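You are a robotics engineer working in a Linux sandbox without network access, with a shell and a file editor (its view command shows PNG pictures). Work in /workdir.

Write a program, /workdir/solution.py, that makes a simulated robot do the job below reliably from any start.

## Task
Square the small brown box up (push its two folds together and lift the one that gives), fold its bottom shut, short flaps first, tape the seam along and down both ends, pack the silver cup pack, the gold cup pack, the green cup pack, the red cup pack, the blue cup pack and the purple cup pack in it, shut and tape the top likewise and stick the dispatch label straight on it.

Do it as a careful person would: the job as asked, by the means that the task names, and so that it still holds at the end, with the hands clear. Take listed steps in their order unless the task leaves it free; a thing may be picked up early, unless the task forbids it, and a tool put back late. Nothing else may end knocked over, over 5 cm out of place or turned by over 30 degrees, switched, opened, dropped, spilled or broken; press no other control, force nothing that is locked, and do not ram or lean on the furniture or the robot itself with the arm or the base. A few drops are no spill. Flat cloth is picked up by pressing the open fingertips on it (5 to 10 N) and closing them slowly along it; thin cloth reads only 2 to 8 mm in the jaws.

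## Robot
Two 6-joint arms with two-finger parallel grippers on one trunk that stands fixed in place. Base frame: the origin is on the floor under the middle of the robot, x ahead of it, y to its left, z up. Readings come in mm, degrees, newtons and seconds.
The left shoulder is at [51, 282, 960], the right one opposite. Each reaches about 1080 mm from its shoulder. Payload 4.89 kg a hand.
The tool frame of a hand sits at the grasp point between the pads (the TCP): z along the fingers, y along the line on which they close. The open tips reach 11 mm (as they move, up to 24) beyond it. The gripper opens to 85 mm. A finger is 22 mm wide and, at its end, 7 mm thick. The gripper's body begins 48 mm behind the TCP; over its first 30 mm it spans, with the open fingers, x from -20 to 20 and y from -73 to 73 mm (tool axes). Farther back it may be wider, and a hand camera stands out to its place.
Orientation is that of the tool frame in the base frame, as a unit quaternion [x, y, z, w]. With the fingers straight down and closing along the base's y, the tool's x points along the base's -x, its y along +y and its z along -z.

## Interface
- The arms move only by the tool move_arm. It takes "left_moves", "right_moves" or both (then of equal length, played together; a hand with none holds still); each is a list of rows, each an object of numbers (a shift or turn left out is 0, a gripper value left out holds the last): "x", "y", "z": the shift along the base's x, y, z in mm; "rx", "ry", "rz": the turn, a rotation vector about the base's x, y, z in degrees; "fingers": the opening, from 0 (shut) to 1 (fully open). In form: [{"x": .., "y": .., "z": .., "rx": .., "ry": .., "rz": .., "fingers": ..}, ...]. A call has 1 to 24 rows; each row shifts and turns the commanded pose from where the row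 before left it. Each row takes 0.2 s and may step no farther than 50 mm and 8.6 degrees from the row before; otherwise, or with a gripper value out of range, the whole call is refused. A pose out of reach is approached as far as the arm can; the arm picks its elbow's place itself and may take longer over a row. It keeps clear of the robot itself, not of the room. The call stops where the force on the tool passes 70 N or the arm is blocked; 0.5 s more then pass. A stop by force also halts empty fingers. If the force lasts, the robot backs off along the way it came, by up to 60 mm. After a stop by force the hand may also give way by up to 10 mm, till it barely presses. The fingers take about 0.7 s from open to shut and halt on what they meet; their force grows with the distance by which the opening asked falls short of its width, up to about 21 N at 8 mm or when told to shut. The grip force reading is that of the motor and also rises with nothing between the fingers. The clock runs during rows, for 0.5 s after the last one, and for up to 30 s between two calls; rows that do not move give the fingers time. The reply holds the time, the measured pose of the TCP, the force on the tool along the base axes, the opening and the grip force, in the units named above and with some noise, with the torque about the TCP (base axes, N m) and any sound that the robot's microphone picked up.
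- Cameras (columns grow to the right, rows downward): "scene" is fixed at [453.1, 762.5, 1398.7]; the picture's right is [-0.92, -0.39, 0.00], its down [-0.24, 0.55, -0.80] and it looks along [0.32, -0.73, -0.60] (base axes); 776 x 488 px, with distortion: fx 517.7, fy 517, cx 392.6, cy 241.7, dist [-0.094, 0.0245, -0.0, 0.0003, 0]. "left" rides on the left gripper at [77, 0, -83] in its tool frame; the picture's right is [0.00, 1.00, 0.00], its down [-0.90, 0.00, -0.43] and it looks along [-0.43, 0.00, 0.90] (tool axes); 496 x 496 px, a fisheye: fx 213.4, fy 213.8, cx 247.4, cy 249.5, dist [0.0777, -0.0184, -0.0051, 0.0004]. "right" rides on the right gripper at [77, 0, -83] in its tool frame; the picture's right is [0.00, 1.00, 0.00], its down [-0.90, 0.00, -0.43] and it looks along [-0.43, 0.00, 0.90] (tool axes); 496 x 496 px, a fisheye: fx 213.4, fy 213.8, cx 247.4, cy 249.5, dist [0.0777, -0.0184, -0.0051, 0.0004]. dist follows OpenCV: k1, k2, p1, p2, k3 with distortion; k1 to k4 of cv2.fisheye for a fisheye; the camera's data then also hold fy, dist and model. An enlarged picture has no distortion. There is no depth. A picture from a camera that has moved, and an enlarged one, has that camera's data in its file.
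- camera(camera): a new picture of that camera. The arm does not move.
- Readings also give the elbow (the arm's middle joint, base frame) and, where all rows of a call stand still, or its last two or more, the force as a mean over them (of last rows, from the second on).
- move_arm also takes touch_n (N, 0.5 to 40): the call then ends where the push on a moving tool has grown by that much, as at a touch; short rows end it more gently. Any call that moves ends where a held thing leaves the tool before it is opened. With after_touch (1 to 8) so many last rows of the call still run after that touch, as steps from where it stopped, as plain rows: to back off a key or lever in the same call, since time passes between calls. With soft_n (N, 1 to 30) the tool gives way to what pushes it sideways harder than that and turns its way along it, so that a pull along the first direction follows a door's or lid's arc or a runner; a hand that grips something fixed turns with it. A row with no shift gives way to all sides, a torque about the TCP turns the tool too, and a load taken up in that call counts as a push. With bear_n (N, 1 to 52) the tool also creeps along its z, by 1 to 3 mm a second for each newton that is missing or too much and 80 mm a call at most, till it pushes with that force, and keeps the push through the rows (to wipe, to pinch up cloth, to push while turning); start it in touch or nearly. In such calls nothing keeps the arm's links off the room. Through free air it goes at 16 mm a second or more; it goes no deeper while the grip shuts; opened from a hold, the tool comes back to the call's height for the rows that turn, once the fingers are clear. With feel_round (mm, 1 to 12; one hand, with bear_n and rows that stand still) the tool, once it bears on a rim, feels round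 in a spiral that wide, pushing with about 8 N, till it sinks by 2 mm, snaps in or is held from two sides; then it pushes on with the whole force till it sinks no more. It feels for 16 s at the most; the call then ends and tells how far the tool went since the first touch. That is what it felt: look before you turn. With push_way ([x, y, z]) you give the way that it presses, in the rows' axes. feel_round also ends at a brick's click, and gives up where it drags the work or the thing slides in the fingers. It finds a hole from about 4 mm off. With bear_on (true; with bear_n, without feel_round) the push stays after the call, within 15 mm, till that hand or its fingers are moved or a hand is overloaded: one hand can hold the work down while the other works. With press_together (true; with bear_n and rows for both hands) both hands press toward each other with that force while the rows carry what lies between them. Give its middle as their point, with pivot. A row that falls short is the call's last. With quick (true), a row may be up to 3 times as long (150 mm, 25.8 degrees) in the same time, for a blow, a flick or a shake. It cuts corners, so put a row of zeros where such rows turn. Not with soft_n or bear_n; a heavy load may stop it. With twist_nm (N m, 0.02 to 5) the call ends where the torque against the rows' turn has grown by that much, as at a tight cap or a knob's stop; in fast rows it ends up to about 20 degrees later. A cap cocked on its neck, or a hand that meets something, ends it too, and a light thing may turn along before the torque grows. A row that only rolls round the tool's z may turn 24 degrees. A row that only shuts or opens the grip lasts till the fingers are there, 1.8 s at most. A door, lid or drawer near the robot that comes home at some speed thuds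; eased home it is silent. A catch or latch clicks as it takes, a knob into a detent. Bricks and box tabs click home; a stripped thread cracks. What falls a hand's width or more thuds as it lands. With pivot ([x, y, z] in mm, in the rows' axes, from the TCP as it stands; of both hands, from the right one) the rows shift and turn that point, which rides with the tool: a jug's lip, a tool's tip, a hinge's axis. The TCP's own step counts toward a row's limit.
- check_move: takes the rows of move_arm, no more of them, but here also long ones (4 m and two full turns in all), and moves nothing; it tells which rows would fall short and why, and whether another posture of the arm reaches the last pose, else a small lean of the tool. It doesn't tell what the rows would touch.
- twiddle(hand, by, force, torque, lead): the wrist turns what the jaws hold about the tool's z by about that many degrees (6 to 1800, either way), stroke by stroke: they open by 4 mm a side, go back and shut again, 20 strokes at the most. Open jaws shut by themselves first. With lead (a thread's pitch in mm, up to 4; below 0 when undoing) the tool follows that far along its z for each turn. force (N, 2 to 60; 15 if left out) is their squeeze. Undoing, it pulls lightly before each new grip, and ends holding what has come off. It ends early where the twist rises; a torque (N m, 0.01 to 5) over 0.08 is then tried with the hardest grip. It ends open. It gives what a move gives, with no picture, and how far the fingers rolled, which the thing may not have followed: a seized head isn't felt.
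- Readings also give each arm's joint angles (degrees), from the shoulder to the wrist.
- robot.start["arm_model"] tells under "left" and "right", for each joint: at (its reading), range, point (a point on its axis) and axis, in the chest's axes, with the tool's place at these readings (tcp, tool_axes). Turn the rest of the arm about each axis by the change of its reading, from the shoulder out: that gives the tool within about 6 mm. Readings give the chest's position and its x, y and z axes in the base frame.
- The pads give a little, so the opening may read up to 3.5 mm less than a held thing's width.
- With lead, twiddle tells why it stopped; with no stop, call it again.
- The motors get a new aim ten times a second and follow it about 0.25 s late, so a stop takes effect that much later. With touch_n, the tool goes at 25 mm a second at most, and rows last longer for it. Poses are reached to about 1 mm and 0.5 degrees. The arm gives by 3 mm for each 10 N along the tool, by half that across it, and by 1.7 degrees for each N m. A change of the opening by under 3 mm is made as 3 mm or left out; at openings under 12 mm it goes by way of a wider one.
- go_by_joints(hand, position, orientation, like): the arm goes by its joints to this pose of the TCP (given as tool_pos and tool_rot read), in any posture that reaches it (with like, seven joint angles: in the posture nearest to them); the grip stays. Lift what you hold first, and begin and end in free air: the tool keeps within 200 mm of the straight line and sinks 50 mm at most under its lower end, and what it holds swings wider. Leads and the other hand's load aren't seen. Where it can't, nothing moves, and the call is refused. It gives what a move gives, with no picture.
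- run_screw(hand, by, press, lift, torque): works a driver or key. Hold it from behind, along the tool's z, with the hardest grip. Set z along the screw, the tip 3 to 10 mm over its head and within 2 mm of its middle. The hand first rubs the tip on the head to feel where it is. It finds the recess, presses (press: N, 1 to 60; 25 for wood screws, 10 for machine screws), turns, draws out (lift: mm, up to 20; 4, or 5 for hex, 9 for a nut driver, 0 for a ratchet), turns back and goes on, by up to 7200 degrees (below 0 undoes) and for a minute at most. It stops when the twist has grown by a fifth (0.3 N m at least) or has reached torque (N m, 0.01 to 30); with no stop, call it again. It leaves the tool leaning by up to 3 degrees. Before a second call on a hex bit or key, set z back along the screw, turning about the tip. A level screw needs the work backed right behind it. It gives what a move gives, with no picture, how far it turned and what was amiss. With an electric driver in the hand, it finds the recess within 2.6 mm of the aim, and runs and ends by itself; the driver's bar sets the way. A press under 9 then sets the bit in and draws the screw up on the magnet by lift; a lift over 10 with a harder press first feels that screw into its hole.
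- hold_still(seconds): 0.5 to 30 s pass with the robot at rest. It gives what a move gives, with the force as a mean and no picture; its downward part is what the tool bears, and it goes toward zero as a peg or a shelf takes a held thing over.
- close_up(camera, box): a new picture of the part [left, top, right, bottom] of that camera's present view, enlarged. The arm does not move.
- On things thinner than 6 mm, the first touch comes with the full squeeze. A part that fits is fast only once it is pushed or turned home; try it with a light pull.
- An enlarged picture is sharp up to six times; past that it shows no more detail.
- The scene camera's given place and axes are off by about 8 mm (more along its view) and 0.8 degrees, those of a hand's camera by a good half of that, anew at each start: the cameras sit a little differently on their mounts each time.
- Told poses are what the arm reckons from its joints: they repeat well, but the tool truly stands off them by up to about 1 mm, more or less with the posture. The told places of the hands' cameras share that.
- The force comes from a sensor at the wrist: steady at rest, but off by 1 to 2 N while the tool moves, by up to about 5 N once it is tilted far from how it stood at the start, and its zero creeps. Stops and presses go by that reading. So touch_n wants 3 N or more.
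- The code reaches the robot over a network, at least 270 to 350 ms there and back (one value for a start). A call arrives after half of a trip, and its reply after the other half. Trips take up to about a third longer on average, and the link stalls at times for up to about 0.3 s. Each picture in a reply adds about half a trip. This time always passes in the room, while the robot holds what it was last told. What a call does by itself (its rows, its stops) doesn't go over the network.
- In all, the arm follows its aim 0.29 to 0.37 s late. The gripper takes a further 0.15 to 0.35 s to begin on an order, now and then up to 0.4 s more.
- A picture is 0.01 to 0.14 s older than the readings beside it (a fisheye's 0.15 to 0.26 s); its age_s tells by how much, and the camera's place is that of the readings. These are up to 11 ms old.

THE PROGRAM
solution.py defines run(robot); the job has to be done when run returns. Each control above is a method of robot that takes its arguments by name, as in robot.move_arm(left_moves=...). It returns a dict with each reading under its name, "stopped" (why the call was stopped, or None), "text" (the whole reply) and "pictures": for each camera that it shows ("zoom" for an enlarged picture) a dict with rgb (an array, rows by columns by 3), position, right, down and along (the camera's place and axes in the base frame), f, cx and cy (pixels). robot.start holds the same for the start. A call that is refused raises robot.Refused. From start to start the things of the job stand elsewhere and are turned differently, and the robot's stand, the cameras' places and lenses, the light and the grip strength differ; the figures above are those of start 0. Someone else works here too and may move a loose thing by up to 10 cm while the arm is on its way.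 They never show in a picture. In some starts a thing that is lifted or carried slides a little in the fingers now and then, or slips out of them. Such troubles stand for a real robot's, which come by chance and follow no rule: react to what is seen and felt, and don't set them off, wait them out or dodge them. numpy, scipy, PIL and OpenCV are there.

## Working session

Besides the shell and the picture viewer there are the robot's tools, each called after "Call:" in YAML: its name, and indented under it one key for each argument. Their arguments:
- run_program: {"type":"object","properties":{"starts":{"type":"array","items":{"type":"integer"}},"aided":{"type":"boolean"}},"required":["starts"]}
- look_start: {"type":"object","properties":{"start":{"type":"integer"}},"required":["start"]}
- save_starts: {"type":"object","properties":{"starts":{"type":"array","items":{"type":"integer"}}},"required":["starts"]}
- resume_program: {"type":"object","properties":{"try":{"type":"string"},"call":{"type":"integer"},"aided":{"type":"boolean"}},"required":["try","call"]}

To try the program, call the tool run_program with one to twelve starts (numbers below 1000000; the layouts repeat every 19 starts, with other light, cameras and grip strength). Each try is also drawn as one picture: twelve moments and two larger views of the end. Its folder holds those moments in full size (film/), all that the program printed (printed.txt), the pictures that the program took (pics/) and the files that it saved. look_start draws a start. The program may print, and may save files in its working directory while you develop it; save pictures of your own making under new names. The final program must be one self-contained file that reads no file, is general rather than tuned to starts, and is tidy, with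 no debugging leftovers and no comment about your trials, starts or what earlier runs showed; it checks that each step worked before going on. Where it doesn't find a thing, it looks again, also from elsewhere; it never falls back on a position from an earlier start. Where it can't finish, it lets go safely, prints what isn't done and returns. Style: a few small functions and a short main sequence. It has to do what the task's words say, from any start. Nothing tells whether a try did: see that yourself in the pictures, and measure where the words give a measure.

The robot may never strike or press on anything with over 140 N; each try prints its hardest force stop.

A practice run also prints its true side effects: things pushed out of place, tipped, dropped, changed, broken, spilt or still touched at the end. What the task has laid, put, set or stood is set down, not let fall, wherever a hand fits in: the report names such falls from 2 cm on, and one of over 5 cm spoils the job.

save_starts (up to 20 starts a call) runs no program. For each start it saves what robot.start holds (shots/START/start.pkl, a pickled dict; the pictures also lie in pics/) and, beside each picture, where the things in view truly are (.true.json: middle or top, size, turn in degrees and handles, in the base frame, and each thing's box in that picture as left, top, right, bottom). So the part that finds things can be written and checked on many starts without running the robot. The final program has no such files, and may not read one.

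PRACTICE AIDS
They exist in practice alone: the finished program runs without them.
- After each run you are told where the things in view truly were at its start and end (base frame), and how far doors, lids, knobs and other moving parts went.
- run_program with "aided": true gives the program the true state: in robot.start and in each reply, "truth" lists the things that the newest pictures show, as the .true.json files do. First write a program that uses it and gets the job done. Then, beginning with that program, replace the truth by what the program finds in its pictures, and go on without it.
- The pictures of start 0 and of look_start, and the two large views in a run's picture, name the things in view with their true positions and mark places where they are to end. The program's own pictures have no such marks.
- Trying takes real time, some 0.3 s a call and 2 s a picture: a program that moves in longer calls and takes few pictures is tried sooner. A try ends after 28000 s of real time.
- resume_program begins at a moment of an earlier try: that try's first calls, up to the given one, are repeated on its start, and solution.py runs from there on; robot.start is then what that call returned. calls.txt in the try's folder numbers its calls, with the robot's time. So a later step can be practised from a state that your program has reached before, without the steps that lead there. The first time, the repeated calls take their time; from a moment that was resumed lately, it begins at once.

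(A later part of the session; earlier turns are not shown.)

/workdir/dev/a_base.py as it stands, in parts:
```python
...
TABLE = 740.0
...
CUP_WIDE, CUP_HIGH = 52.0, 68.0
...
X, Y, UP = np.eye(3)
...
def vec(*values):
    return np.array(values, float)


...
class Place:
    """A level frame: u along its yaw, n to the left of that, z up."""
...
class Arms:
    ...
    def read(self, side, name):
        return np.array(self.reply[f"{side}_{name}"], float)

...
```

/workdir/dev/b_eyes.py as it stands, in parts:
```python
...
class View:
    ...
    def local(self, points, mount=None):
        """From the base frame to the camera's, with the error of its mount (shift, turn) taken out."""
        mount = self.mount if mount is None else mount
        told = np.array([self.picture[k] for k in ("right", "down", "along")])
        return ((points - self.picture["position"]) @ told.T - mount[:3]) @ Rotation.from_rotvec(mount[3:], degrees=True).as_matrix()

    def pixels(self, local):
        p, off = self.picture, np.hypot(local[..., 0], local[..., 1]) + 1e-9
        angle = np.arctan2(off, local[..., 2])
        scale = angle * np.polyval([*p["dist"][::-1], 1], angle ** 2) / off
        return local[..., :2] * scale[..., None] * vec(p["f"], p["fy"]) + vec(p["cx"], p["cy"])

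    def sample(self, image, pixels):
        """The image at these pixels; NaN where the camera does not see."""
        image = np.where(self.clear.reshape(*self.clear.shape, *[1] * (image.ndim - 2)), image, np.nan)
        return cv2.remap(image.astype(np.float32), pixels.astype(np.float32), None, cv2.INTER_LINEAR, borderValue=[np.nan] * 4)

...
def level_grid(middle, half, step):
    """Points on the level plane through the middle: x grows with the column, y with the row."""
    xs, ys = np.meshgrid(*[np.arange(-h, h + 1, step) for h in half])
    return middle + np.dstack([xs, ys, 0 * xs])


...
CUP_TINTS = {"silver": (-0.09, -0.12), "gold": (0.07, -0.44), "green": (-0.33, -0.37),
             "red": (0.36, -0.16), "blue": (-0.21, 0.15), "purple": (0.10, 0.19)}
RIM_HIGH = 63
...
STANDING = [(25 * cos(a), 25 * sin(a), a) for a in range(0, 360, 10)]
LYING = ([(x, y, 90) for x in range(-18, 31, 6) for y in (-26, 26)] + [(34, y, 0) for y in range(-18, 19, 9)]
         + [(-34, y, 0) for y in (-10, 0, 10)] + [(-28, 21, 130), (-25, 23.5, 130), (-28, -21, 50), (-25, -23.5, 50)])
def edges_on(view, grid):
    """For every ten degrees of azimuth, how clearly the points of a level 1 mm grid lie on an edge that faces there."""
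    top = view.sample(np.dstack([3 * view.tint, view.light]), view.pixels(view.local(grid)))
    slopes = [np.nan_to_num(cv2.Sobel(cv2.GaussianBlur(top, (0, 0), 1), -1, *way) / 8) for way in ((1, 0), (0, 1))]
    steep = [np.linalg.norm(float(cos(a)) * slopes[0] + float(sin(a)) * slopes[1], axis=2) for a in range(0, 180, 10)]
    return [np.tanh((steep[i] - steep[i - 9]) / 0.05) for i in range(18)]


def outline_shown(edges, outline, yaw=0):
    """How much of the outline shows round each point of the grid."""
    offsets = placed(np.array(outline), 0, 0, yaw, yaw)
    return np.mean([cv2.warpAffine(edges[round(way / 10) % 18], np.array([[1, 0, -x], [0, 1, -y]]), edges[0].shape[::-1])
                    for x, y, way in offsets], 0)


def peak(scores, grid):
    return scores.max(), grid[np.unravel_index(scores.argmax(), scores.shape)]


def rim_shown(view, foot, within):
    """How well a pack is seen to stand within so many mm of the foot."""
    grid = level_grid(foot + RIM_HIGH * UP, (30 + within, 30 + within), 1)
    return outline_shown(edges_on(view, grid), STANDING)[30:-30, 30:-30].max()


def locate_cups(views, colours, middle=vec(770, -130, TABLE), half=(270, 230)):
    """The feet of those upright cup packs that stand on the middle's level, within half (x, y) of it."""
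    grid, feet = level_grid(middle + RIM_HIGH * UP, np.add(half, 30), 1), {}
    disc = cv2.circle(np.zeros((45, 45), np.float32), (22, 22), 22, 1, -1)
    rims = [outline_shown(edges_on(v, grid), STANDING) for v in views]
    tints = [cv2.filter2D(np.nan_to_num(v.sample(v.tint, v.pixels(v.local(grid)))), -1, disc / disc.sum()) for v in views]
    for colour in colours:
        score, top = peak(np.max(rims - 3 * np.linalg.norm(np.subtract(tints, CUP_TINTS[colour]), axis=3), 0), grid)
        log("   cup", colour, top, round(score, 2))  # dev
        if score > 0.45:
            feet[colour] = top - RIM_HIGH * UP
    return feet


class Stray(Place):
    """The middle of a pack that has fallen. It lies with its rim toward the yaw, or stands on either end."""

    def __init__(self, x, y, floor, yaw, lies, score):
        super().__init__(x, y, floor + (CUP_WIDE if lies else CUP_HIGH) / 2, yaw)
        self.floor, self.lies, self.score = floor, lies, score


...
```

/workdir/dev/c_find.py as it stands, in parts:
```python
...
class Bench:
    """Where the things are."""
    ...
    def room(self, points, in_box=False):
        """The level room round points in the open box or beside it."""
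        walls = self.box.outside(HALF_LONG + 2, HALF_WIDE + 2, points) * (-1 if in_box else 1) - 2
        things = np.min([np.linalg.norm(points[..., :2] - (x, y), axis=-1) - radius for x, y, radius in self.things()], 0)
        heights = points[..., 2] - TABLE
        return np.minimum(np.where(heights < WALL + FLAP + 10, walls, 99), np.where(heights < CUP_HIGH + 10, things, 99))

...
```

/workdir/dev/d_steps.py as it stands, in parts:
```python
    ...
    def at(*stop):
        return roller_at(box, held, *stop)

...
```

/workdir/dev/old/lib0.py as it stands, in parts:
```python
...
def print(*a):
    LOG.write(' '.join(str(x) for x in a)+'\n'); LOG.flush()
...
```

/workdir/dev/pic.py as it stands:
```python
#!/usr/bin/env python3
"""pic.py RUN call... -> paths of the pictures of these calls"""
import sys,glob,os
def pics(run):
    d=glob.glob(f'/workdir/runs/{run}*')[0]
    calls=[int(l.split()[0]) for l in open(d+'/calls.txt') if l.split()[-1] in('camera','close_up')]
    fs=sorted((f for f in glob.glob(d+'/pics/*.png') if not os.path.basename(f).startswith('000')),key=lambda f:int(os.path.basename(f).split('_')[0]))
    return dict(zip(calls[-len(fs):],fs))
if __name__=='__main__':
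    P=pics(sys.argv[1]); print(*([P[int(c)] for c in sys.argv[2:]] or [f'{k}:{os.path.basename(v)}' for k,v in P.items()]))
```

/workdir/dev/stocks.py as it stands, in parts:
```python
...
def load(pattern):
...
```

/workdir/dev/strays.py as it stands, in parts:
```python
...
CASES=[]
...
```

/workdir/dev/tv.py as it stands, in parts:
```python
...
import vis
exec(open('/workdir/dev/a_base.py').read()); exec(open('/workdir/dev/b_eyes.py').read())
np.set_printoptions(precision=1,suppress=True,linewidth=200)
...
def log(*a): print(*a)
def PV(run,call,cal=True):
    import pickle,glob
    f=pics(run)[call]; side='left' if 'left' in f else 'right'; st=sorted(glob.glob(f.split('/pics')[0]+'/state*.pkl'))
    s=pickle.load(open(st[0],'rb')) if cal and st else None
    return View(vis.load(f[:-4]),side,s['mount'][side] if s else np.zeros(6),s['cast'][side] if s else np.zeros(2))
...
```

View /tmp/m.png

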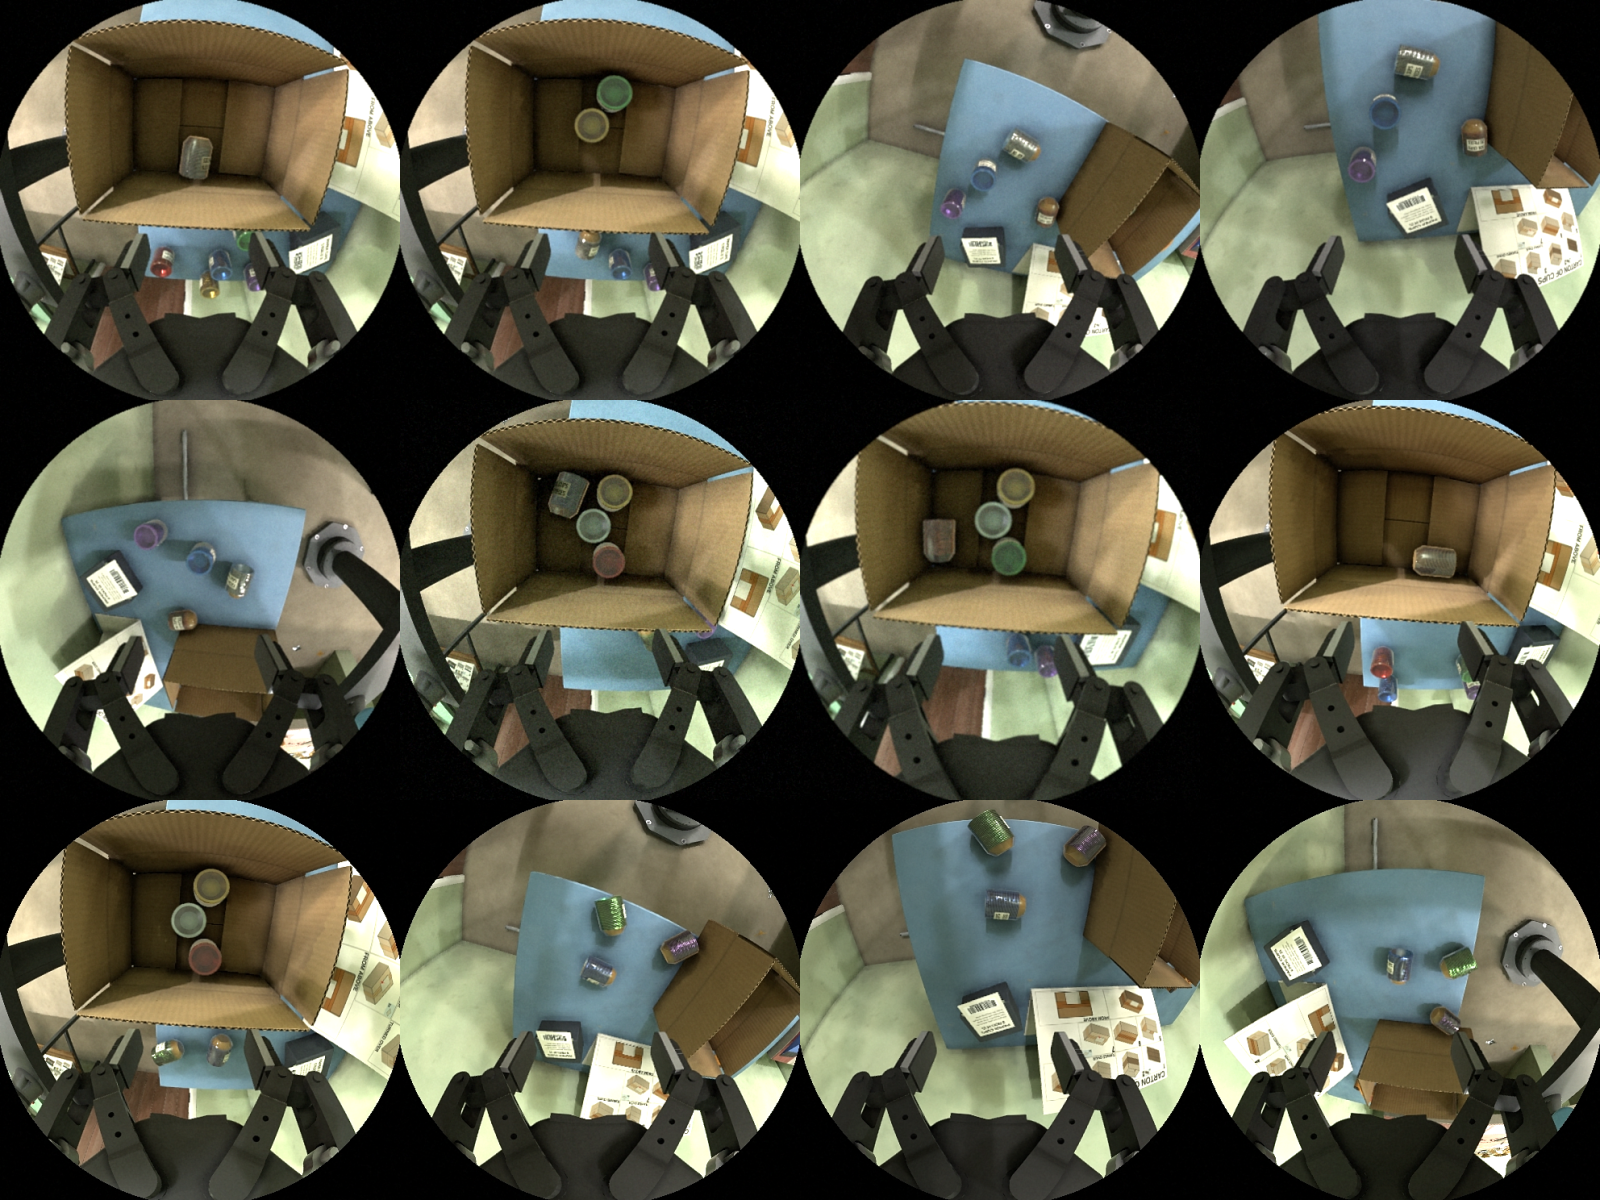

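```bash
cd /workdir/dev; cat strays.py; cat > /tmp/t5.py <<'E'
from stocks import *
exec(open('/workdir/dev/c_find.py').read())
from functools import partial
C=pickle.load(open('/tmp/cases.pkl','rb'))
def bench_of(c,T=True):
    b=Bench.__new__(Bench); st=c['st']
    for k in('gun','label','box'): setattr(b,k,Place(*st[k]))
    b.strays=[]; b.packed={}; b.cups={}
    return b
def fill(c,b,inside,beside):
    # as the program would: standing cups by vision, packed by slot
    global log
    l=log; log=lambda *a:0
    b.cups=locate_cups(beside,[k for k in CUP_TINTS if k not in c['packed']]); log=l
    SL=((-16,0),(12,51),(12,-51),(-83,0),(-55,51),(-55,-51))
    s=sorted(((rim_shown(inside[0],b.box.at(u,n,746-843),10),b.box.at(u,n,746-843)) for u,n in SL),key=lambda a:-a[0])
    b.packed={k:f for k,(sc,f) in zip(c['packed'],s)}
D=[]
for i,c in enumerate(C):
    b=bench_of(c); inside=[PV(c['run'],c['inside'])]; beside=[PV(c['run'],k) for k in c['beside']]; fill(c,b,inside,beside)
    D.append((dict(b.cups),dict(b.packed)))
    grid=level_grid(vec(770,-130,803),(300,260),1)
    rims=[outline_shown(edges_on(v,grid),STANDING) for v in beside]
    disc = cv2.circle(np.zeros((45, 45), np.float32), (22, 22), 22, 1, -1)
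    tints=[cv2.filter2D(np.nan_to_num(v.sample(v.tint, v.pixels(v.local(grid)))), -1, disc / disc.sum()) for v in beside]
    out=[]
    for k in CUP_TINTS:
        if k in c['packed']: continue
        S=rims-3*np.linalg.norm(np.subtract(tints,CUP_TINTS[k]),axis=3)
        s1,top=peak(np.max(S,0),grid); S2=np.sort([cv2.dilate(s,np.ones((7,7))) for s in S],0); s2,top2=peak(S2[-2:].mean(0),grid)
        t=c['T'].get(k); ok=t is not None and t[2]<10 and np.linalg.norm((t[0]-top)[:2])<10
        out.append('%s%s %.2f/%.2f'%('' if ok else '!',k[:3],s1,s2))
    print(i,*out)
pickle.dump(D,open('/tmp/D.pkl','wb'))
E
time OMP_NUM_THREADS=1 ./py /tmp/t5.py
```

```text
from tv import *
import glob
CASES=[]
for s in (21,26,28,30,31,33,35,36):
    D=json.load(open(f'/workdir/runs/050_start{s}/drops.json'))
    for k,d in D.items(): CASES.append((s,k,d))
def vs(s,calls): return [PV(f'050_start{s}',c) for c in calls]
def rect(v,mid,half,step=1.):
    g=level_grid(mid,half,step); return v.sample(np.asarray(v.picture['rgb']),v.pixels(v.local(g)))
def gain(im): im=np.nan_to_num(im); return np.clip(im*(170/np.percentile(im,85)),0,255).astype(np.uint8)
   cup silver [745. -57. 803.] 0.91
   cup gold [ 760. -253.  803.] 0.96
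   cup green [822. -78. 803.] 0.95
   cup red [ 639. -177.  803.] 0.99
   cup blue [ 781. -176.  803.] 0.84
   cup purple [ 881. -223.  803.] 0.87
0 sil 0.91/0.89 gol 0.96/0.95 gre 0.95/0.92 red 0.99/0.99 blu 0.84/0.80 pur 0.87/0.86
   cup silver [ 505. -208.  803.] 0.44
   cup gold [ 760. -252.  803.] 0.95
   cup green [821. -78. 803.] 0.94
   cup red [ 641. -173.  803.] 0.98
   cup blue [ 780. -176.  803.] 0.87
   cup purple [ 882. -223.  803.] 0.9
1 !sil 0.44/0.29 gol 0.95/0.94 gre 0.94/0.91 red 0.98/0.98 blu 0.87/0.81 pur 0.90/0.84
   cup silver [ 692. -123.  803.] 0.46
   cup gold [ 760. -253.  803.] 0.95
   cup green [822. -78. 803.] 0.94
   cup red [ 641. -178.  803.] 0.99
   cup blue [ 781. -176.  803.] 0.84
   cup purple [ 881. -222.  803.] 0.85
2 !sil 0.46/0.40 gol 0.95/0.95 gre 0.94/0.92 red 0.99/0.98 blu 0.84/0.78 pur 0.85/0.82
   cup silver [ 689. -139.  803.] 0.44
   cup gold [ 761. -252.  803.] 0.97
   cup green [822. -78. 803.] 0.96
   cup red [ 641. -174.  803.] 0.99
   cup blue [ 780. -176.  803.] 0.86
   cup purple [ 882. -223.  803.] 0.89
3 !sil 0.44/0.39 gol 0.97/0.95 gre 0.96/0.93 red 0.99/0.98 blu 0.86/0.79 pur 0.89/0.86
   cup silver [ 691. -123.  803.] 0.44
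   cup red [791. -24. 803.] 0.01
   cup blue [ 781. -176.  803.] 0.86
   cup purple [ 881. -223.  803.] 0.85
4 !sil 0.44/0.42 !red 0.01/-0.15 blu 0.86/0.81 pur 0.85/0.82
   cup silver [ 720. -182.  803.] 0.94
   cup red [791. -22. 803.] 0.03
5 sil 0.94/0.94 !red 0.03/-0.14
   cup green [868.  22. 803.] -0.31
   cup red [ 713. -163.  803.] 0.99
   cup blue [ 816. -154.  803.] 0.83
   cup purple [ 895. -156.  803.] 0.92
6 !gre -0.31/-0.33 red 0.99/0.97 blu 0.83/0.78 pur 0.92/0.89
   cup silver [ 672. -141.  803.] 0.84
   cup gold [ 896. -179.  803.] 0.96
   cup green [ 674. -266.  803.] 0.95
   cup red [ 906. -276.  803.] 0.86
   cup blue [ 803. -262.  803.] 0.74
   cup purple [ 767. -183.  803.] 0.89
7 sil 0.84/0.83 gol 0.96/0.93 gre 0.95/0.88 red 0.86/0.84 blu 0.74/0.70 pur 0.89/0.87
   cup green [ 842. -141.  803.] 0.05
   cup red [ 906. -275.  803.] 0.87
   cup blue [ 803. -262.  803.] 0.74
   cup purple [ 767. -183.  803.] 0.89
8 !gre 0.05/-0.08 red 0.87/0.83 blu 0.74/0.70 pur 0.89/0.88
   cup green [ 843. -141.  803.] 0.02
   cup red [ 798. -133.  803.] -0.26
   cup blue [ 801. -264.  803.] 0.72
   cup purple [ 766. -183.  803.] 0.86
9 !gre 0.02/-0.06 !red -0.26/-0.36 blu 0.72/0.68 pur 0.86/0.85
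   cup green [ 661. -151.  803.] 0.3
   cup red [ 693. -270.  803.] 0.95
   cup blue [ 876. -212.  803.] 0.73
   cup purple [ 885. -288.  803.] 0.85
10 !gre 0.30/0.20 red 0.95/0.93 blu 0.73/0.71 pur 0.85/0.82
   cup green [ 673. -168.  803.] 0.34
   cup blue [777. -95. 803.] 0.92
   cup purple [ 885. -288.  803.] 0.85
11 !gre 0.34/0.21 blu 0.92/0.83 pur 0.85/0.82
   cup green [ 653. -159.  803.] 0.24
   cup blue [ 757. -182.  803.] 0.3
   cup purple [ 885. -286.  803.] 0.83
12 !gre 0.24/0.16 !blu 0.30/0.16 pur 0.83/0.82
   cup green [ 650. -159.  803.] 0.25
   cup blue [ 667. -209.  803.] 0.28
   cup purple [647. -24. 803.] 0.24
13 !gre 0.25/0.19 !blu 0.28/0.17 !pur 0.24/0.01
   cup green [ 702. -180.  803.] 1.0
   cup blue [ 669. -143.  803.] 0.21
   cup purple [647. -24. 803.] 0.18
14 gre 1.00/0.99 !blu 0.21/0.20 !pur 0.18/0.02
   cup green [ 703. -115.  803.] 0.98
   cup blue [667. -79. 803.] 0.25
   cup purple [647. -24. 803.] 0.21
15 gre 0.98/0.97 !blu 0.25/0.20 !pur 0.21/0.03
   cup blue [ 718. -179.  803.] 0.87
   cup purple [647. -24. 803.] 0.26
16 blu 0.87/0.87 !pur 0.26/0.09
   cup silver [736. -49. 803.] 0.86
   cup gold [ 757. -142.  803.] 0.97
   cup green [ 862. -122.  803.] 0.98
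   cup red [ 690. -241.  803.] 1.0
   cup blue [ 776. -226.  803.] 0.88
   cup purple [ 886. -279.  803.] 0.83
17 sil 0.86/0.84 gol 0.97/0.97 gre 0.98/0.96 red 1.00/0.99 blu 0.88/0.88 pur 0.83/0.78
   cup green [ 832. -119.  803.] 0.95
   cup red [ 691. -241.  803.] 1.0
   cup blue [ 777. -229.  803.] 0.9
   cup purple [ 886. -278.  803.] 0.86
18 gre 0.95/0.95 red 1.00/0.99 blu 0.90/0.88 pur 0.86/0.83
   cup green [ 739. -126.  803.] 0.2
   cup red [ 689. -241.  803.] 1.0
   cup blue [ 777. -229.  803.] 0.89
   cup purple [ 886. -278.  803.] 0.82
19 !gre 0.20/0.12 red 1.00/0.99 blu 0.89/0.87 pur 0.82/0.79
   cup green [ 719. -181.  803.] 1.0
20 gre 1.00/0.99
   cup green [ 822. -101.  803.] 0.08
   cup red [ 679. -233.  803.] 0.99
   cup blue [ 772. -232.  803.] 0.89
   cup purple [942. -39. 803.] 0.81
21 !gre 0.08/0.02 red 0.99/0.98 blu 0.89/0.89 pur 0.81/0.74
   cup green [822. -99. 803.] 0.06
   cup blue [754. -91. 803.] 0.88
   cup purple [942. -39. 803.] 0.75
22 !gre 0.06/-0.01 blu 0.88/0.79 pur 0.75/0.72
   cup green [825. -98. 803.] 0.08
   cup blue [665. -49. 803.] 0.25
   cup purple [942. -38. 803.] 0.76
23 !gre 0.08/0.05 !blu 0.25/0.17 pur 0.76/0.72
   cup green [ 515. -205.  803.] -0.43
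   cup red [ 635. -218.  803.] 1.0
   cup blue [ 714. -173.  803.] 0.89
   cup purple [ 893. -246.  803.] 0.82
24 !gre -0.43/-0.57 red 1.00/0.98 blu 0.89/0.89 pur 0.82/0.77
   cup green [ 781. -219.  803.] 0.97
   cup red [ 634. -218.  803.] 0.99
   cup blue [ 714. -173.  803.] 0.88
   cup purple [ 893. -246.  803.] 0.86
25 gre 0.97/0.95 red 0.99/0.97 blu 0.88/0.88 pur 0.86/0.83
   cup green [1061.   44.  803.] -0.33
   cup red [ 636. -220.  803.] 0.98
   cup blue [ 715. -173.  803.] 0.91
   cup purple [ 893. -246.  803.] 0.82
26 !gre -0.33/-0.39 red 0.98/0.97 blu 0.91/0.89 pur 0.82/0.76
   cup silver [ 508. -197.  803.] 0.41
   cup gold [723. -79. 803.] 0.94
   cup green [ 899. -190.  803.] 0.94
   cup red [ 680. -176.  803.] 0.99
   cup blue [ 703. -277.  803.] 0.91
   cup purple [ 944. -273.  803.] 0.82
27 !sil 0.41/0.38 gol 0.94/0.93 gre 0.94/0.94 red 0.99/0.97 blu 0.91/0.87 pur 0.82/0.77
   cup silver [ 508. -196.  803.] 0.41
   cup gold [806.   0. 803.] 0.21
   cup green [ 900. -191.  803.] 0.95
   cup red [ 679. -176.  803.] 0.98
   cup blue [ 703. -277.  803.] 0.9
   cup purple [ 944. -273.  803.] 0.82
28 !sil 0.41/0.35 !gol 0.21/0.11 gre 0.95/0.95 red 0.98/0.97 blu 0.90/0.87 pur 0.82/0.77
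   cup silver [ 923. -232.  803.] 0.41
   cup gold [740. -66. 803.] 0.98
   cup green [ 974. -239.  803.] 0.87
   cup red [ 836. -113.  803.] 0.89
   cup blue [637. -85. 803.] 0.83
   cup purple [ 827. -205.  803.] 0.96
29 !sil 0.41/0.33 gol 0.98/0.96 gre 0.87/0.86 red 0.89/0.88 blu 0.83/0.78 pur 0.96/0.94
   cup silver [ 721. -181.  803.] 0.94
   cup gold [742. -67. 803.] 0.99
   cup green [ 973. -239.  803.] 0.83
   cup red [ 836. -113.  803.] 0.91
   cup blue [637. -85. 803.] 0.85
   cup purple [ 827. -205.  803.] 0.97
30 sil 0.94/0.93 gol 0.99/0.96 gre 0.83/0.82 red 0.91/0.90 blu 0.85/0.80 pur 0.97/0.94
   cup silver [ 924. -244.  803.] 0.42
   cup gold [741. -67. 803.] 0.98
   cup green [ 974. -239.  803.] 0.88
   cup red [ 835. -112.  803.] 0.89
   cup blue [637. -86. 803.] 0.85
   cup purple [ 827. -205.  803.] 0.95
31 !sil 0.42/0.31 gol 0.98/0.97 gre 0.88/0.88 red 0.89/0.88 blu 0.85/0.80 pur 0.95/0.95
   cup silver [ 719. -180.  803.] 0.92
   cup gold [741. -67. 803.] 0.99
   cup green [ 974. -238.  803.] 0.88
   cup red [ 836. -111.  803.] 0.91
   cup blue [637. -85. 803.] 0.85
   cup purple [ 828. -205.  803.] 0.95
32 sil 0.92/0.92 gol 0.99/0.96 gre 0.88/0.87 red 0.91/0.89 blu 0.85/0.79 pur 0.95/0.93
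   cup gold [739. -61. 803.] 0.98
   cup green [ 974. -238.  803.] 0.87
   cup red [ 836. -113.  803.] 0.89
   cup blue [637. -85. 803.] 0.86
   cup purple [ 827. -205.  803.] 0.96
33 gol 0.98/0.96 gre 0.87/0.86 red 0.89/0.89 blu 0.86/0.80 pur 0.96/0.93
   cup red [741. -55. 803.] 0.78
   cup blue [ 737. -231.  803.] 0.91
   cup purple [ 837. -188.  803.] 0.91
34 red 0.78/0.70 blu 0.91/0.90 pur 0.91/0.90
   cup gold [744. -27. 803.] 0.85
   cup green [846. -21. 803.] 0.89
   cup red [ 686. -161.  803.] 0.98
   cup blue [ 767. -122.  803.] 0.84
   cup purple [ 840. -153.  803.] 0.9
35 gol 0.85/0.78 gre 0.89/0.80 red 0.98/0.98 blu 0.84/0.70 pur 0.90/0.87
   cup red [ 840. -153.  803.] -0.32
   cup blue [ 767. -123.  803.] 0.86
   cup purple [ 840. -153.  803.] 0.89
36 !red -0.32/-0.36 blu 0.86/0.74 pur 0.89/0.86
   cup silver [ 506. -207.  803.] 0.42
   cup gold [ 976. -241.  803.] 0.89
   cup green [841. -96. 803.] 0.96
   cup red [ 662. -228.  803.] 1.0
   cup blue [ 747. -202.  803.] 0.9
   cup purple [ 828. -187.  803.] 0.93
37 !sil 0.42/0.32 gol 0.89/0.86 gre 0.96/0.92 red 1.00/0.99 blu 0.90/0.88 pur 0.93/0.92
   cup silver [ 503. -205.  803.] 0.39
   cup gold [1044. -229.  803.] 0.74
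   cup green [841. -97. 803.] 0.96
   cup red [ 662. -226.  803.] 0.98
   cup blue [ 747. -203.  803.] 0.9
   cup purple [ 827. -186.  803.] 0.95
38 !sil 0.39/0.35 gol 0.74/0.73 gre 0.96/0.92 red 0.98/0.97 blu 0.90/0.89 pur 0.95/0.93
   cup silver [ 506. -205.  803.] 0.46
   cup gold [1044. -229.  803.] 0.78
   cup green [842. -96. 803.] 0.95
   cup red [ 661. -231.  803.] 0.98
   cup blue [ 747. -203.  803.] 0.88
   cup purple [ 828. -187.  803.] 0.96
39 !sil 0.46/0.33 gol 0.78/0.78 gre 0.95/0.93 red 0.98/0.98 blu 0.88/0.88 pur 0.96/0.93
   cup silver [ 504. -207.  803.] 0.43
   cup gold [1044. -229.  803.] 0.76
   cup green [841. -97. 803.] 0.94
   cup red [ 663. -232.  803.] 0.99
   cup blue [ 747. -203.  803.] 0.9
   cup purple [ 828. -187.  803.] 0.94
40 !sil 0.43/0.34 gol 0.76/0.76 gre 0.94/0.92 red 0.99/0.98 blu 0.90/0.88 pur 0.94/0.92
   cup silver [ 504. -206.  803.] 0.43
   cup gold [766. -72. 803.] 0.66
   cup green [842. -97. 803.] 0.92
   cup red [ 661. -233.  803.] 1.0
   cup blue [ 750. -204.  803.] 0.87
   cup purple [ 828. -187.  803.] 0.96
41 !sil 0.43/0.30 !gol 0.66/0.40 gre 0.92/0.90 red 1.00/0.99 blu 0.87/0.87 pur 0.96/0.93
   cup silver [ 505. -204.  803.] 0.46
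   cup gold [766. -72. 803.] 0.62
   cup green [841. -97. 803.] 0.96
   cup red [ 662. -231.  803.] 1.0
   cup blue [ 749. -203.  803.] 0.88
   cup purple [ 828. -187.  803.] 0.93
42 !sil 0.46/0.30 !gol 0.62/0.42 gre 0.96/0.94 red 1.00/0.99 blu 0.88/0.87 pur 0.93/0.91
   cup silver [ 506. -205.  803.] 0.43
   cup gold [765. -72. 803.] 0.61
   cup green [841. -97. 803.] 0.93
   cup red [ 659. -231.  803.] 0.99
   cup blue [ 747. -202.  803.] 0.88
   cup purple [ 828. -187.  803.] 0.95
43 !sil 0.43/0.32 !gol 0.61/0.39 gre 0.93/0.92 red 0.99/0.99 blu 0.88/0.88 pur 0.95/0.92
   cup silver [ 506. -205.  803.] 0.46
   cup gold [766. -72. 803.] 0.66
   cup green [841. -97. 803.] 0.96
   cup red [ 662. -231.  803.] 0.99
   cup blue [ 747. -203.  803.] 0.9
   cup purple [ 828. -186.  803.] 0.95
44 !sil 0.46/0.30 !gol 0.66/0.40 gre 0.96/0.93 red 0.99/0.98 blu 0.90/0.88 pur 0.95/0.93
   cup silver [ 506. -204.  803.] 0.39
   cup gold [766. -72. 803.] 0.63
   cup green [841. -96. 803.] 0.93
   cup red [ 663. -232.  803.] 1.0
   cup blue [ 747. -202.  803.] 0.88
   cup purple [ 828. -187.  803.] 0.94
45 !sil 0.39/0.30 !gol 0.63/0.42 gre 0.93/0.92 red 1.00/0.99 blu 0.88/0.87 pur 0.94/0.91
   cup silver [ 504. -205.  803.] 0.47
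   cup gold [766. -72. 803.] 0.65
   cup green [841. -97. 803.] 0.92
   cup red [ 660. -233.  803.] 0.99
   cup blue [ 747. -203.  803.] 0.91
   cup purple [ 828. -187.  803.] 0.93
46 !sil 0.47/0.32 !gol 0.65/0.36 gre 0.92/0.90 red 0.99/0.98 blu 0.91/0.88 pur 0.93/0.90
   cup silver [ 506. -205.  803.] 0.41
   cup gold [766. -72. 803.] 0.65
   cup green [841. -96. 803.] 0.92
   cup red [ 659. -231.  803.] 0.99
   cup blue [ 747. -202.  803.] 0.89
   cup purple [ 828. -186.  803.] 0.96
47 !sil 0.41/0.29 !gol 0.65/0.38 gre 0.92/0.92 red 0.99/0.98 blu 0.89/0.89 pur 0.96/0.93
   cup silver [ 505. -206.  803.] 0.48
   cup gold [766. -72. 803.] 0.61
   cup green [841. -97. 803.] 0.94
   cup red [ 660. -234.  803.] 0.99
   cup blue [ 747. -203.  803.] 0.9
   cup purple [ 826. -187.  803.] 0.97
48 !sil 0.48/0.30 !gol 0.61/0.41 gre 0.94/0.92 red 0.99/0.98 blu 0.90/0.87 pur 0.97/0.93
   cup silver [920.  28. 803.] 0.42
   cup gold [766. -72. 803.] 0.63
   cup green [841. -97. 803.] 0.95
   cup red [ 663. -231.  803.] 0.99
   cup blue [ 748. -203.  803.] 0.88
   cup purple [ 828. -186.  803.] 0.96
49 !sil 0.42/0.34 !gol 0.63/0.38 gre 0.95/0.92 red 0.99/0.98 blu 0.88/0.87 pur 0.96/0.92
   cup green [860. -31. 803.] 0.86
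   cup red [ 664. -231.  803.] 0.99
   cup blue [ 748. -203.  803.] 0.86
   cup purple [ 827. -187.  803.] 0.93
50 gre 0.86/0.82 red 0.99/0.98 blu 0.86/0.82 pur 0.93/0.91
   cup green [799. -66. 803.] -0.13
   cup red [ 665. -230.  803.] 0.99
   cup blue [ 748. -203.  803.] 0.84
   cup purple [ 827. -188.  803.] 0.94
51 !gre -0.13/-0.16 red 0.99/0.98 blu 0.84/0.82 pur 0.94/0.91
   cup green [ 718. -181.  803.] 0.99
52 gre 0.99/0.99
   cup red [ 715. -211.  803.] 0.98
   cup blue [ 811. -227.  803.] 0.83
   cup purple [ 909. -248.  803.] 0.85
53 red 0.98/0.96 blu 0.83/0.80 pur 0.85/0.79
   cup silver [ 628. -166.  803.] 0.91
   cup gold [742. -94. 803.] 0.97
   cup green [823. -76. 803.] 0.99
   cup red [ 666. -215.  803.] 0.98
   cup blue [ 913. -229.  803.] 0.73
   cup purple [ 775. -169.  803.] 0.91
54 sil 0.91/0.84 gol 0.97/0.96 gre 0.99/0.97 red 0.98/0.97 blu 0.73/0.68 pur 0.91/0.88
   cup purple [831. -43. 803.] 0.01
55 !pur 0.01/-0.18
   cup purple [ 705. -187.  803.] 0.25
56 !pur 0.25/0.12
   cup purple [ 719. -180.  803.] 0.95
57 pur 0.95/0.94
real	1m26.559s
user	1m31.776s
sys	0m3.075s
```

```bash
cd /workdir/dev
python3 - <<'E'
import re
s=open('b_eyes.py').read()
old=s[s.index('def locate_cups'):s.index('class Stray')]
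new='''def agreed(scores):
    """What the two best views say, give or take 3 mm."""
    return np.sort([cv2.dilate(score, np.ones((7, 7))) + score / 99 for score in scores], 0)[-2:].mean(0)


def tints_on(view, grid):
    """The mean tint within 22 mm of the points of a level 1 mm grid."""
    disc = cv2.circle(np.zeros((45, 45), np.float32), (22, 22), 22, 1, -1)
    return cv2.filter2D(np.nan_to_num(view.sample(view.tint, view.pixels(view.local(grid)))), -1, disc / disc.sum())


def locate_cups(views, colours, middle=vec(800, -130, TABLE), half=(270, 230)):
    """The feet of those upright cup packs that stand on the middle's level, within half (x, y) of it."""
    grid, feet = level_grid(middle + RIM_HIGH * UP, np.add(half, 30), 1), {}
    rims, tints = [outline_shown(edges_on(v, grid), STANDING) for v in views], [tints_on(v, grid) for v in views]
    for colour in colours:
        score, top = peak(agreed(rims - 3 * np.linalg.norm(np.subtract(tints, CUP_TINTS[colour]), axis=3)), grid)
        log("   cup", colour, top, round(score, 2))  # dev
        if score > 0.52:
            feet[colour] = top - RIM_HIGH * UP
    return feet


'''
open('b_eyes.py','w').write(s.replace(old,new))
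E
cat > /tmp/t6.py <<'E'
from stocks import *
import tv; tv.log=lambda *a:0
exec(open('/workdir/dev/c_find.py').read())
from functools import partial
C=pickle.load(open('/tmp/cases.pkl','rb')); D=pickle.load(open('/tmp/D.pkl','rb'))
def bench_of(c,d):
    b=Bench.__new__(Bench); st=c['st']
    for k in('gun','label','box'): setattr(b,k,Place(*st[k]))
    b.strays=[]; b.packed=d[1]; b.cups={k:f for k,f in d[0].items() if k in c['T'] and c['T'][k][2]<10 and np.linalg.norm((c['T'][k][0]-f)[:2])<12}
    return b
def cands(views,middle,half,room,n=2):
    out=[]
    for outline, height, yaws in ((LYING, CUP_WIDE / 2, range(0, 360, 10)), (STANDING, RIM_HIGH - 4, [0])):
        grid = level_grid(middle + height * UP, np.add(half, 40), 1)
        edges, free = [edges_on(view, grid) for view in views], room(grid) > 16
        T=[tints_on(v,grid) for v in views]; odd=np.array([np.linalg.norm(t-np.median(t[free],0),axis=2) for t in T])
        S=np.array([np.sort([outline_shown(e, outline, yaw) for e in edges], 0)[-2:].mean(0)*free for yaw in yaws]); M=S.max(0)
        for _ in range(n):
            r,c=np.unravel_index(M.argmax(),M.shape); out.append((M[r,c],grid[r,c],yaws[S[:,r,c].argmax()],outline is LYING,odd[:,r,c]))
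            M=M*(np.linalg.norm(grid-grid[r,c],axis=2)>45)
    return sorted(out,key=lambda a:-a[0])
R=[]
for i in (1,2,4,6,8,9,10,12,13,14,19,21,23,26,27,28,29,31,36,37,41,51,55,56):
    c=C[i]; b=bench_of(c,D[i]); inside=[PV(c['run'],c['inside'])]; beside=[PV(c['run'],k) for k in c['beside']]
    s='%d'%i
    for tag,L in(('in',cands(inside,b.box.at(z=746-843),(110,70),partial(b.room,in_box=True))[:2]),('tab',cands(beside,vec(790,-110,740),(190,190),b.room,3)[:4])):
        s+=' | '+tag
        for sc,p,yaw,lies,odd in L:
            hit=[k for k,t in c['T'].items() if np.linalg.norm((t[0]-p)[:2])<14]
            s+=' %s%s%.2f/%s'%('*'+hit[0][:2] if hit else '','L' if lies else 'S',sc,','.join('%d'%(100*o) for o in odd))
    print(s,flush=True)
E
time OMP_NUM_THREADS=1 ./py /tmp/t6.py
```

```text
1 | in *siL0.83/35 *siS0.67/31 | tab L0.47/24,22,21 L0.43/29,30,28 L0.41/2,2,5 S0.30/24,24,11
2 | in L0.54/5 L0.53/3 | tab *siL0.86/20,20,21 S0.51/11,15,15 L0.47/20,19,20 L0.43/5,4,6
4 | in L0.57/4 L0.50/7 | tab *siL0.87/22,21,23 *reL0.72/45,39,41 S0.60/43,33,42 *siS0.52/13,16,17
6 | in L0.60/2 L0.57/6 | tab *grL0.68/25,33,28 S0.60/8,21,26 L0.56/19,12,18 L0.55/16,12,16
8 | in L0.57/2 L0.52/0 | tab *grL0.81/46,39,36 *grS0.64/26,28,21 L0.56/54,48,30 L0.54/38,36,34
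9 | in L0.58/2 L0.56/1 | tab *grL0.79/42,36,34 *grS0.68/29,29,23 L0.56/38,35,35 L0.51/24,23,24
10 | in L0.58/5 L0.56/4 | tab *grL0.88/41,36,40 *grS0.58/35,30,25 L0.53/35,34,34 L0.46/23,22,23
12 | in L0.58/5 L0.56/7 | tab *grL0.88/41,35,40 *blL0.75/14,16,17 *blS0.55/8,10,14 L0.51/36,35,34
13 | in L0.62/5 L0.49/10 | tab *grL0.87/40,34,40 L0.69/30,26,25 *blL0.68/11,11,13 *blS0.53/4,6,11
14 | in L0.59/4 L0.53/8 | tab *puL0.70/30,27,26 *blL0.65/11,12,11 L0.55/35,33,34 *blS0.44/3,6,9
19 | in L0.64/5 L0.48/9 | tab *grL0.93/36,36,39 *grS0.65/31,33,28 L0.52/29,21,14 L0.50/5,6,5
21 | in L0.58/2 L0.51/4 | tab *grL0.89/33,31,28 S0.62/28,28,26 L0.54/33,33,26 L0.50/3,4,3
23 | in *blL0.86/33 *blS0.65/31 | tab *grL0.88/33,33,31 S0.60/29,30,30 L0.52/31,33,26 L0.45/31,23,31
26 | in L0.54/3 L0.53/1 | tab L0.54/29,26,27 L0.50/31,20,17 L0.49/31,31,32 S0.37/49,42,34
27 | in L0.61/8 L0.57/4 | tab *siL0.64/22,23,26 S0.56/17,18,19 L0.56/31,28,18 L0.50/40,33,26
28 | in L0.85/29 S0.68/26 | tab *siL0.67/22,22,24 L0.56/31,29,18 S0.50/19,18,21 S0.49/30,29,23
29 | in S1.00/40 L0.72/42 | tab L0.53/10,12,9 L0.51/35,15,13 L0.49/4,6,10 S0.41/28,29,16
31 | in S1.00/39 L0.72/41 | tab L0.51/10,11,7 L0.49/5,6,3 L0.49/25,27,30 S0.43/24,26,15
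36 | in *reL0.83/24 *reS0.69/21 | tab L0.57/11,13,10 L0.51/11,14,11 L0.51/4,9,13 S0.34/20,16,13
37 | in L0.53/6 L0.52/2 | tab *siL0.56/20,18,21 L0.54/9,10,6 L0.46/8,5,3 S0.45/12,13,15
41 | in L0.56/4 L0.54/2 | tab *goL0.83/48,39,43 S0.61/34,38,30 *siL0.61/23,21,26 L0.56/6,8,4
51 | in L0.61/0 L0.51/2 | tab *grL0.76/40,35,41 *grS0.54/22,26,20 L0.47/29,29,24 L0.47/28,28,28
55 | in L0.61/7 L0.54/4 | tab *puS0.97/38,45,41 L0.67/34,40,49 L0.51/28,29,29 L0.48/31,28,27
56 | in L0.61/8 L0.52/4 | tab *puL0.89/27,22,26 *puS0.49/13,16,22 L0.49/30,28,26 L0.44/28,28,22
real	1m42.583s
user	2m2.786s
sys	0m14.218s
```

```bash
cd /workdir/runs; for d in 053_start6[5689] 053_start7[0256] 051_start57 051_start61; do echo "== $d"; grep -A7 "^   stray \[" $d/log.txt | python3 -c "
import sys,re,numpy as np
L=sys.stdin.read().split('\n');seen=set()
for i,l in enumerate(L):
    m=re.match(r'   stray \[(.*?)\] (\S+) (\S+) (\S+)',l)
    if not m: continue
    p=np.array(m[1].split(),float); best=None; way=''
    for k in L[i+1:i+8]:
        t=re.match(r'\s+T#(\d+) (\w+) cup pack (\[.*?\]) (\S+) (\S+)',k)
        if t:
            d=np.linalg.norm((np.array(eval(t[3]))-p)[:2])
            if best is None or d<best[0]: best=(round(d),t[2],round((float(t[4])+90-float(m[2])+180)%360-180),t[5],t[1])
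        if k.startswith('   way'): way=k
    key=tuple((p/20).round())
    if key not in seen: print(p,m[2],m[3],m[4],best,way)
    seen.add(key)
"; done
```

```text
== 053_start65
[702.2  73.2 772. ] 270 True 0.91 (3, 'silver', -4, '90', '271')    way (90, 10, 0, 52.0) 8.3
[ 699. -124.  766.] 260 True 0.82 (4, 'silver', 0, '90', '429')    way (260, 0, 0, 52.0) 15.0
[617.2 178.2 772. ] 0 True 0.68 (52, 'purple', -54, '0', '468')    way (270, 0, 0, 68.0) -35.4
== 053_start66
[879.  30. 766.] 80 True 0.84 (3, 'green', -5, '90', '351')    way (260, 20, 0, 52.0) -8.1
== 053_start68
[ 660. -155.  766.] 210 True 0.81 (2, 'green', -177, '90', '395')    way (210, 0, 0, 52.0) 15.0
[ 781. -136.  766.] 260 True 0.7 (3, 'blue', 5, '90', '482')    way (260, 0, 0, 52.0) 15.0
[633.9 186.  772. ] 0 True 0.7 (56, 'green', 54, '1', '522')    way (270, 0, 0, 68.0) -16.2
== 053_start69
[ 771. -117.  766.] 170 True 0.97 (4, 'green', 2, '90', '402')    way (170, 0, 0, 52.0) 15.0
== 053_start70
[642.5 181.6 772. ] 70 True 0.88 (3, 'blue', 3, '90', '373')    way (250, 0, 0, 52.0) -6.3
== 053_start72
[764.4  67.1 772. ] 0 True 0.77 (4, 'gold', -179, '92', '301')    way (90, 10, 0, 68.0) -0.3
== 053_start75
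[605.4  94.4 772. ] 90 True 0.91 (1, 'red', -180, '90', '337')    way (90, 0, 10, 52.0) -37.6
== 053_start76
[630.3 195.5 772. ] 0 True 0.51 (363, 'green', -3, '0', '268') 
[714.3 159.5 772. ] 0 True 0.62 (288, 'green', -3, '0', '285')    way (270, 0, 0, 68.0) 12.9
== 051_start57
[802. -62. 766.] 50 True 0.92 (2, 'green', 177, '90', '362')    way (230, 0, 0, 52.0) 15.0
== 051_start61
[854.   8. 774.] 0 False 1.0 (1, 'purple', 135, '180', '362')    way (270, 10, 0, 52.0) 15.0
[ 719. -183.  766.] 260 True 0.88 (2, 'purple', -180, '90', '402')    way (260, 0, 0, 52.0) 15.0
```

```bash
cd /workdir/dev; cat > /tmp/t7.py <<'E'
from stocks import *
np.set_printoptions(precision=2)
C=pickle.load(open('/tmp/cases.pkl','rb')); seen=set()
for i,c in enumerate(C):
    v=PV(c['run'],c['inside']); box=Place(*c['st']['box']); g=level_grid(box.at(z=772-843),(130,90),1); T=tints_on(v,g)[25:-25,25:-25]; g=g[25:-25,25:-25]
    B=T[...,0]-T[...,1]
    if not c['packed'] and c['run'] not in seen and i not in(1,28,29,31,35): seen.add(c['run']); print(c['run'],'empty',np.median(T,(0,1)),'brown',np.percentile(B,[0,5,50,100]))
    if i in(1,23,28,29,36):
        p={1:(703,76),23:(643,179),28:(764,67),36:(606,94),29:None}[i]
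        if p: r,k=np.unravel_index(np.linalg.norm(g[...,:2]-p,axis=2).argmin(),g.shape[:2]); print(i,'stray',T[r,k],B[r,k].round(2),'floor',np.percentile(B,[50,80]))
from strays import CASES,vs
for s,k,d in CASES: print(s,k,{a:b for a,b in d.items()} if s==21 and k==list(json.load(open('/workdir/runs/050_start21/drops.json')))[0] else '',end=';')
E
./py /tmp/t7.py | cut -c1-900
```

```text
053_start65 empty [ 0.18 -0.53] brown [0.5  0.57 0.7  0.79]
1 stray [-0.01 -0.2 ] 0.2 floor [0.69 0.74]
053_start67 empty [ 0.18 -0.53] brown [0.5  0.57 0.71 0.82]
053_start69 empty [ 0.19 -0.51] brown [0.52 0.59 0.71 0.81]
23 stray [-0.04 -0.17] 0.13 floor [0.57 0.68]
053_start72 empty [ 0.18 -0.48] brown [0.48 0.59 0.67 0.76]
28 stray [ 0.04 -0.2 ] 0.24 floor [0.67 0.71]
053_start73 empty [ 0.19 -0.56] brown [0.5  0.56 0.75 0.85]
36 stray [ 0.13 -0.21] 0.34 floor [0.56 0.68]
053_start76 empty [ 0.18 -0.53] brown [0.53 0.59 0.71 0.79]
051_start60 empty [ 0.18 -0.54] brown [0.51 0.57 0.72 0.82]
21 silver {'blue': {'name': 'blue cup pack', 'centre': [721.0, -110.0, 774.0], 'size': [52.0, 52.0, 68.0], 'yaw': 126.0, 'tilt': 0, 'foot_top_z': [740.0, 808.0]}, 'gold': {'name': 'gold cup pack', 'centre': [710.0, -18.0, 774.0], 'size': [52.0, 52.0, 68.0], 'yaw': -41.0, 'tilt': 0, 'foot_top_z': [740.0, 808.0]}, 'green': {'name': 'green cup pack', 'centre': [827.0, -28.0, 774.0], 'size': [52.0, 52.0, 68.0], 'yaw': 57.0, 'tilt': 0, 'foot_top_z': [740.0, 808.0]}, 'purple': {'name': 'purple cup pack', 'centre': [811.0, -124.0, 774.0], 'size': [52.0, 52.0, 68.0], 'yaw': -24.0, 'tilt': 0, 'foot_top_z': [740.0, 808.0]}, 'red': {'name': 'red cup pack', 'centre': [611.0, -173.0, 774.0], 'size': [52.0, 52.0, 68.0], 'yaw': 141.0, 'tilt': 0, 'foot_top_z': [740.0, 808.0]}, 'silver': {'name': 'silver cup pack',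 'centre': [643.0, 9.0, 766.0], 'size': [52.0, 52.0, 68.0], 'yaw': 4.0, 'tilt': 90, 'foot_t
```

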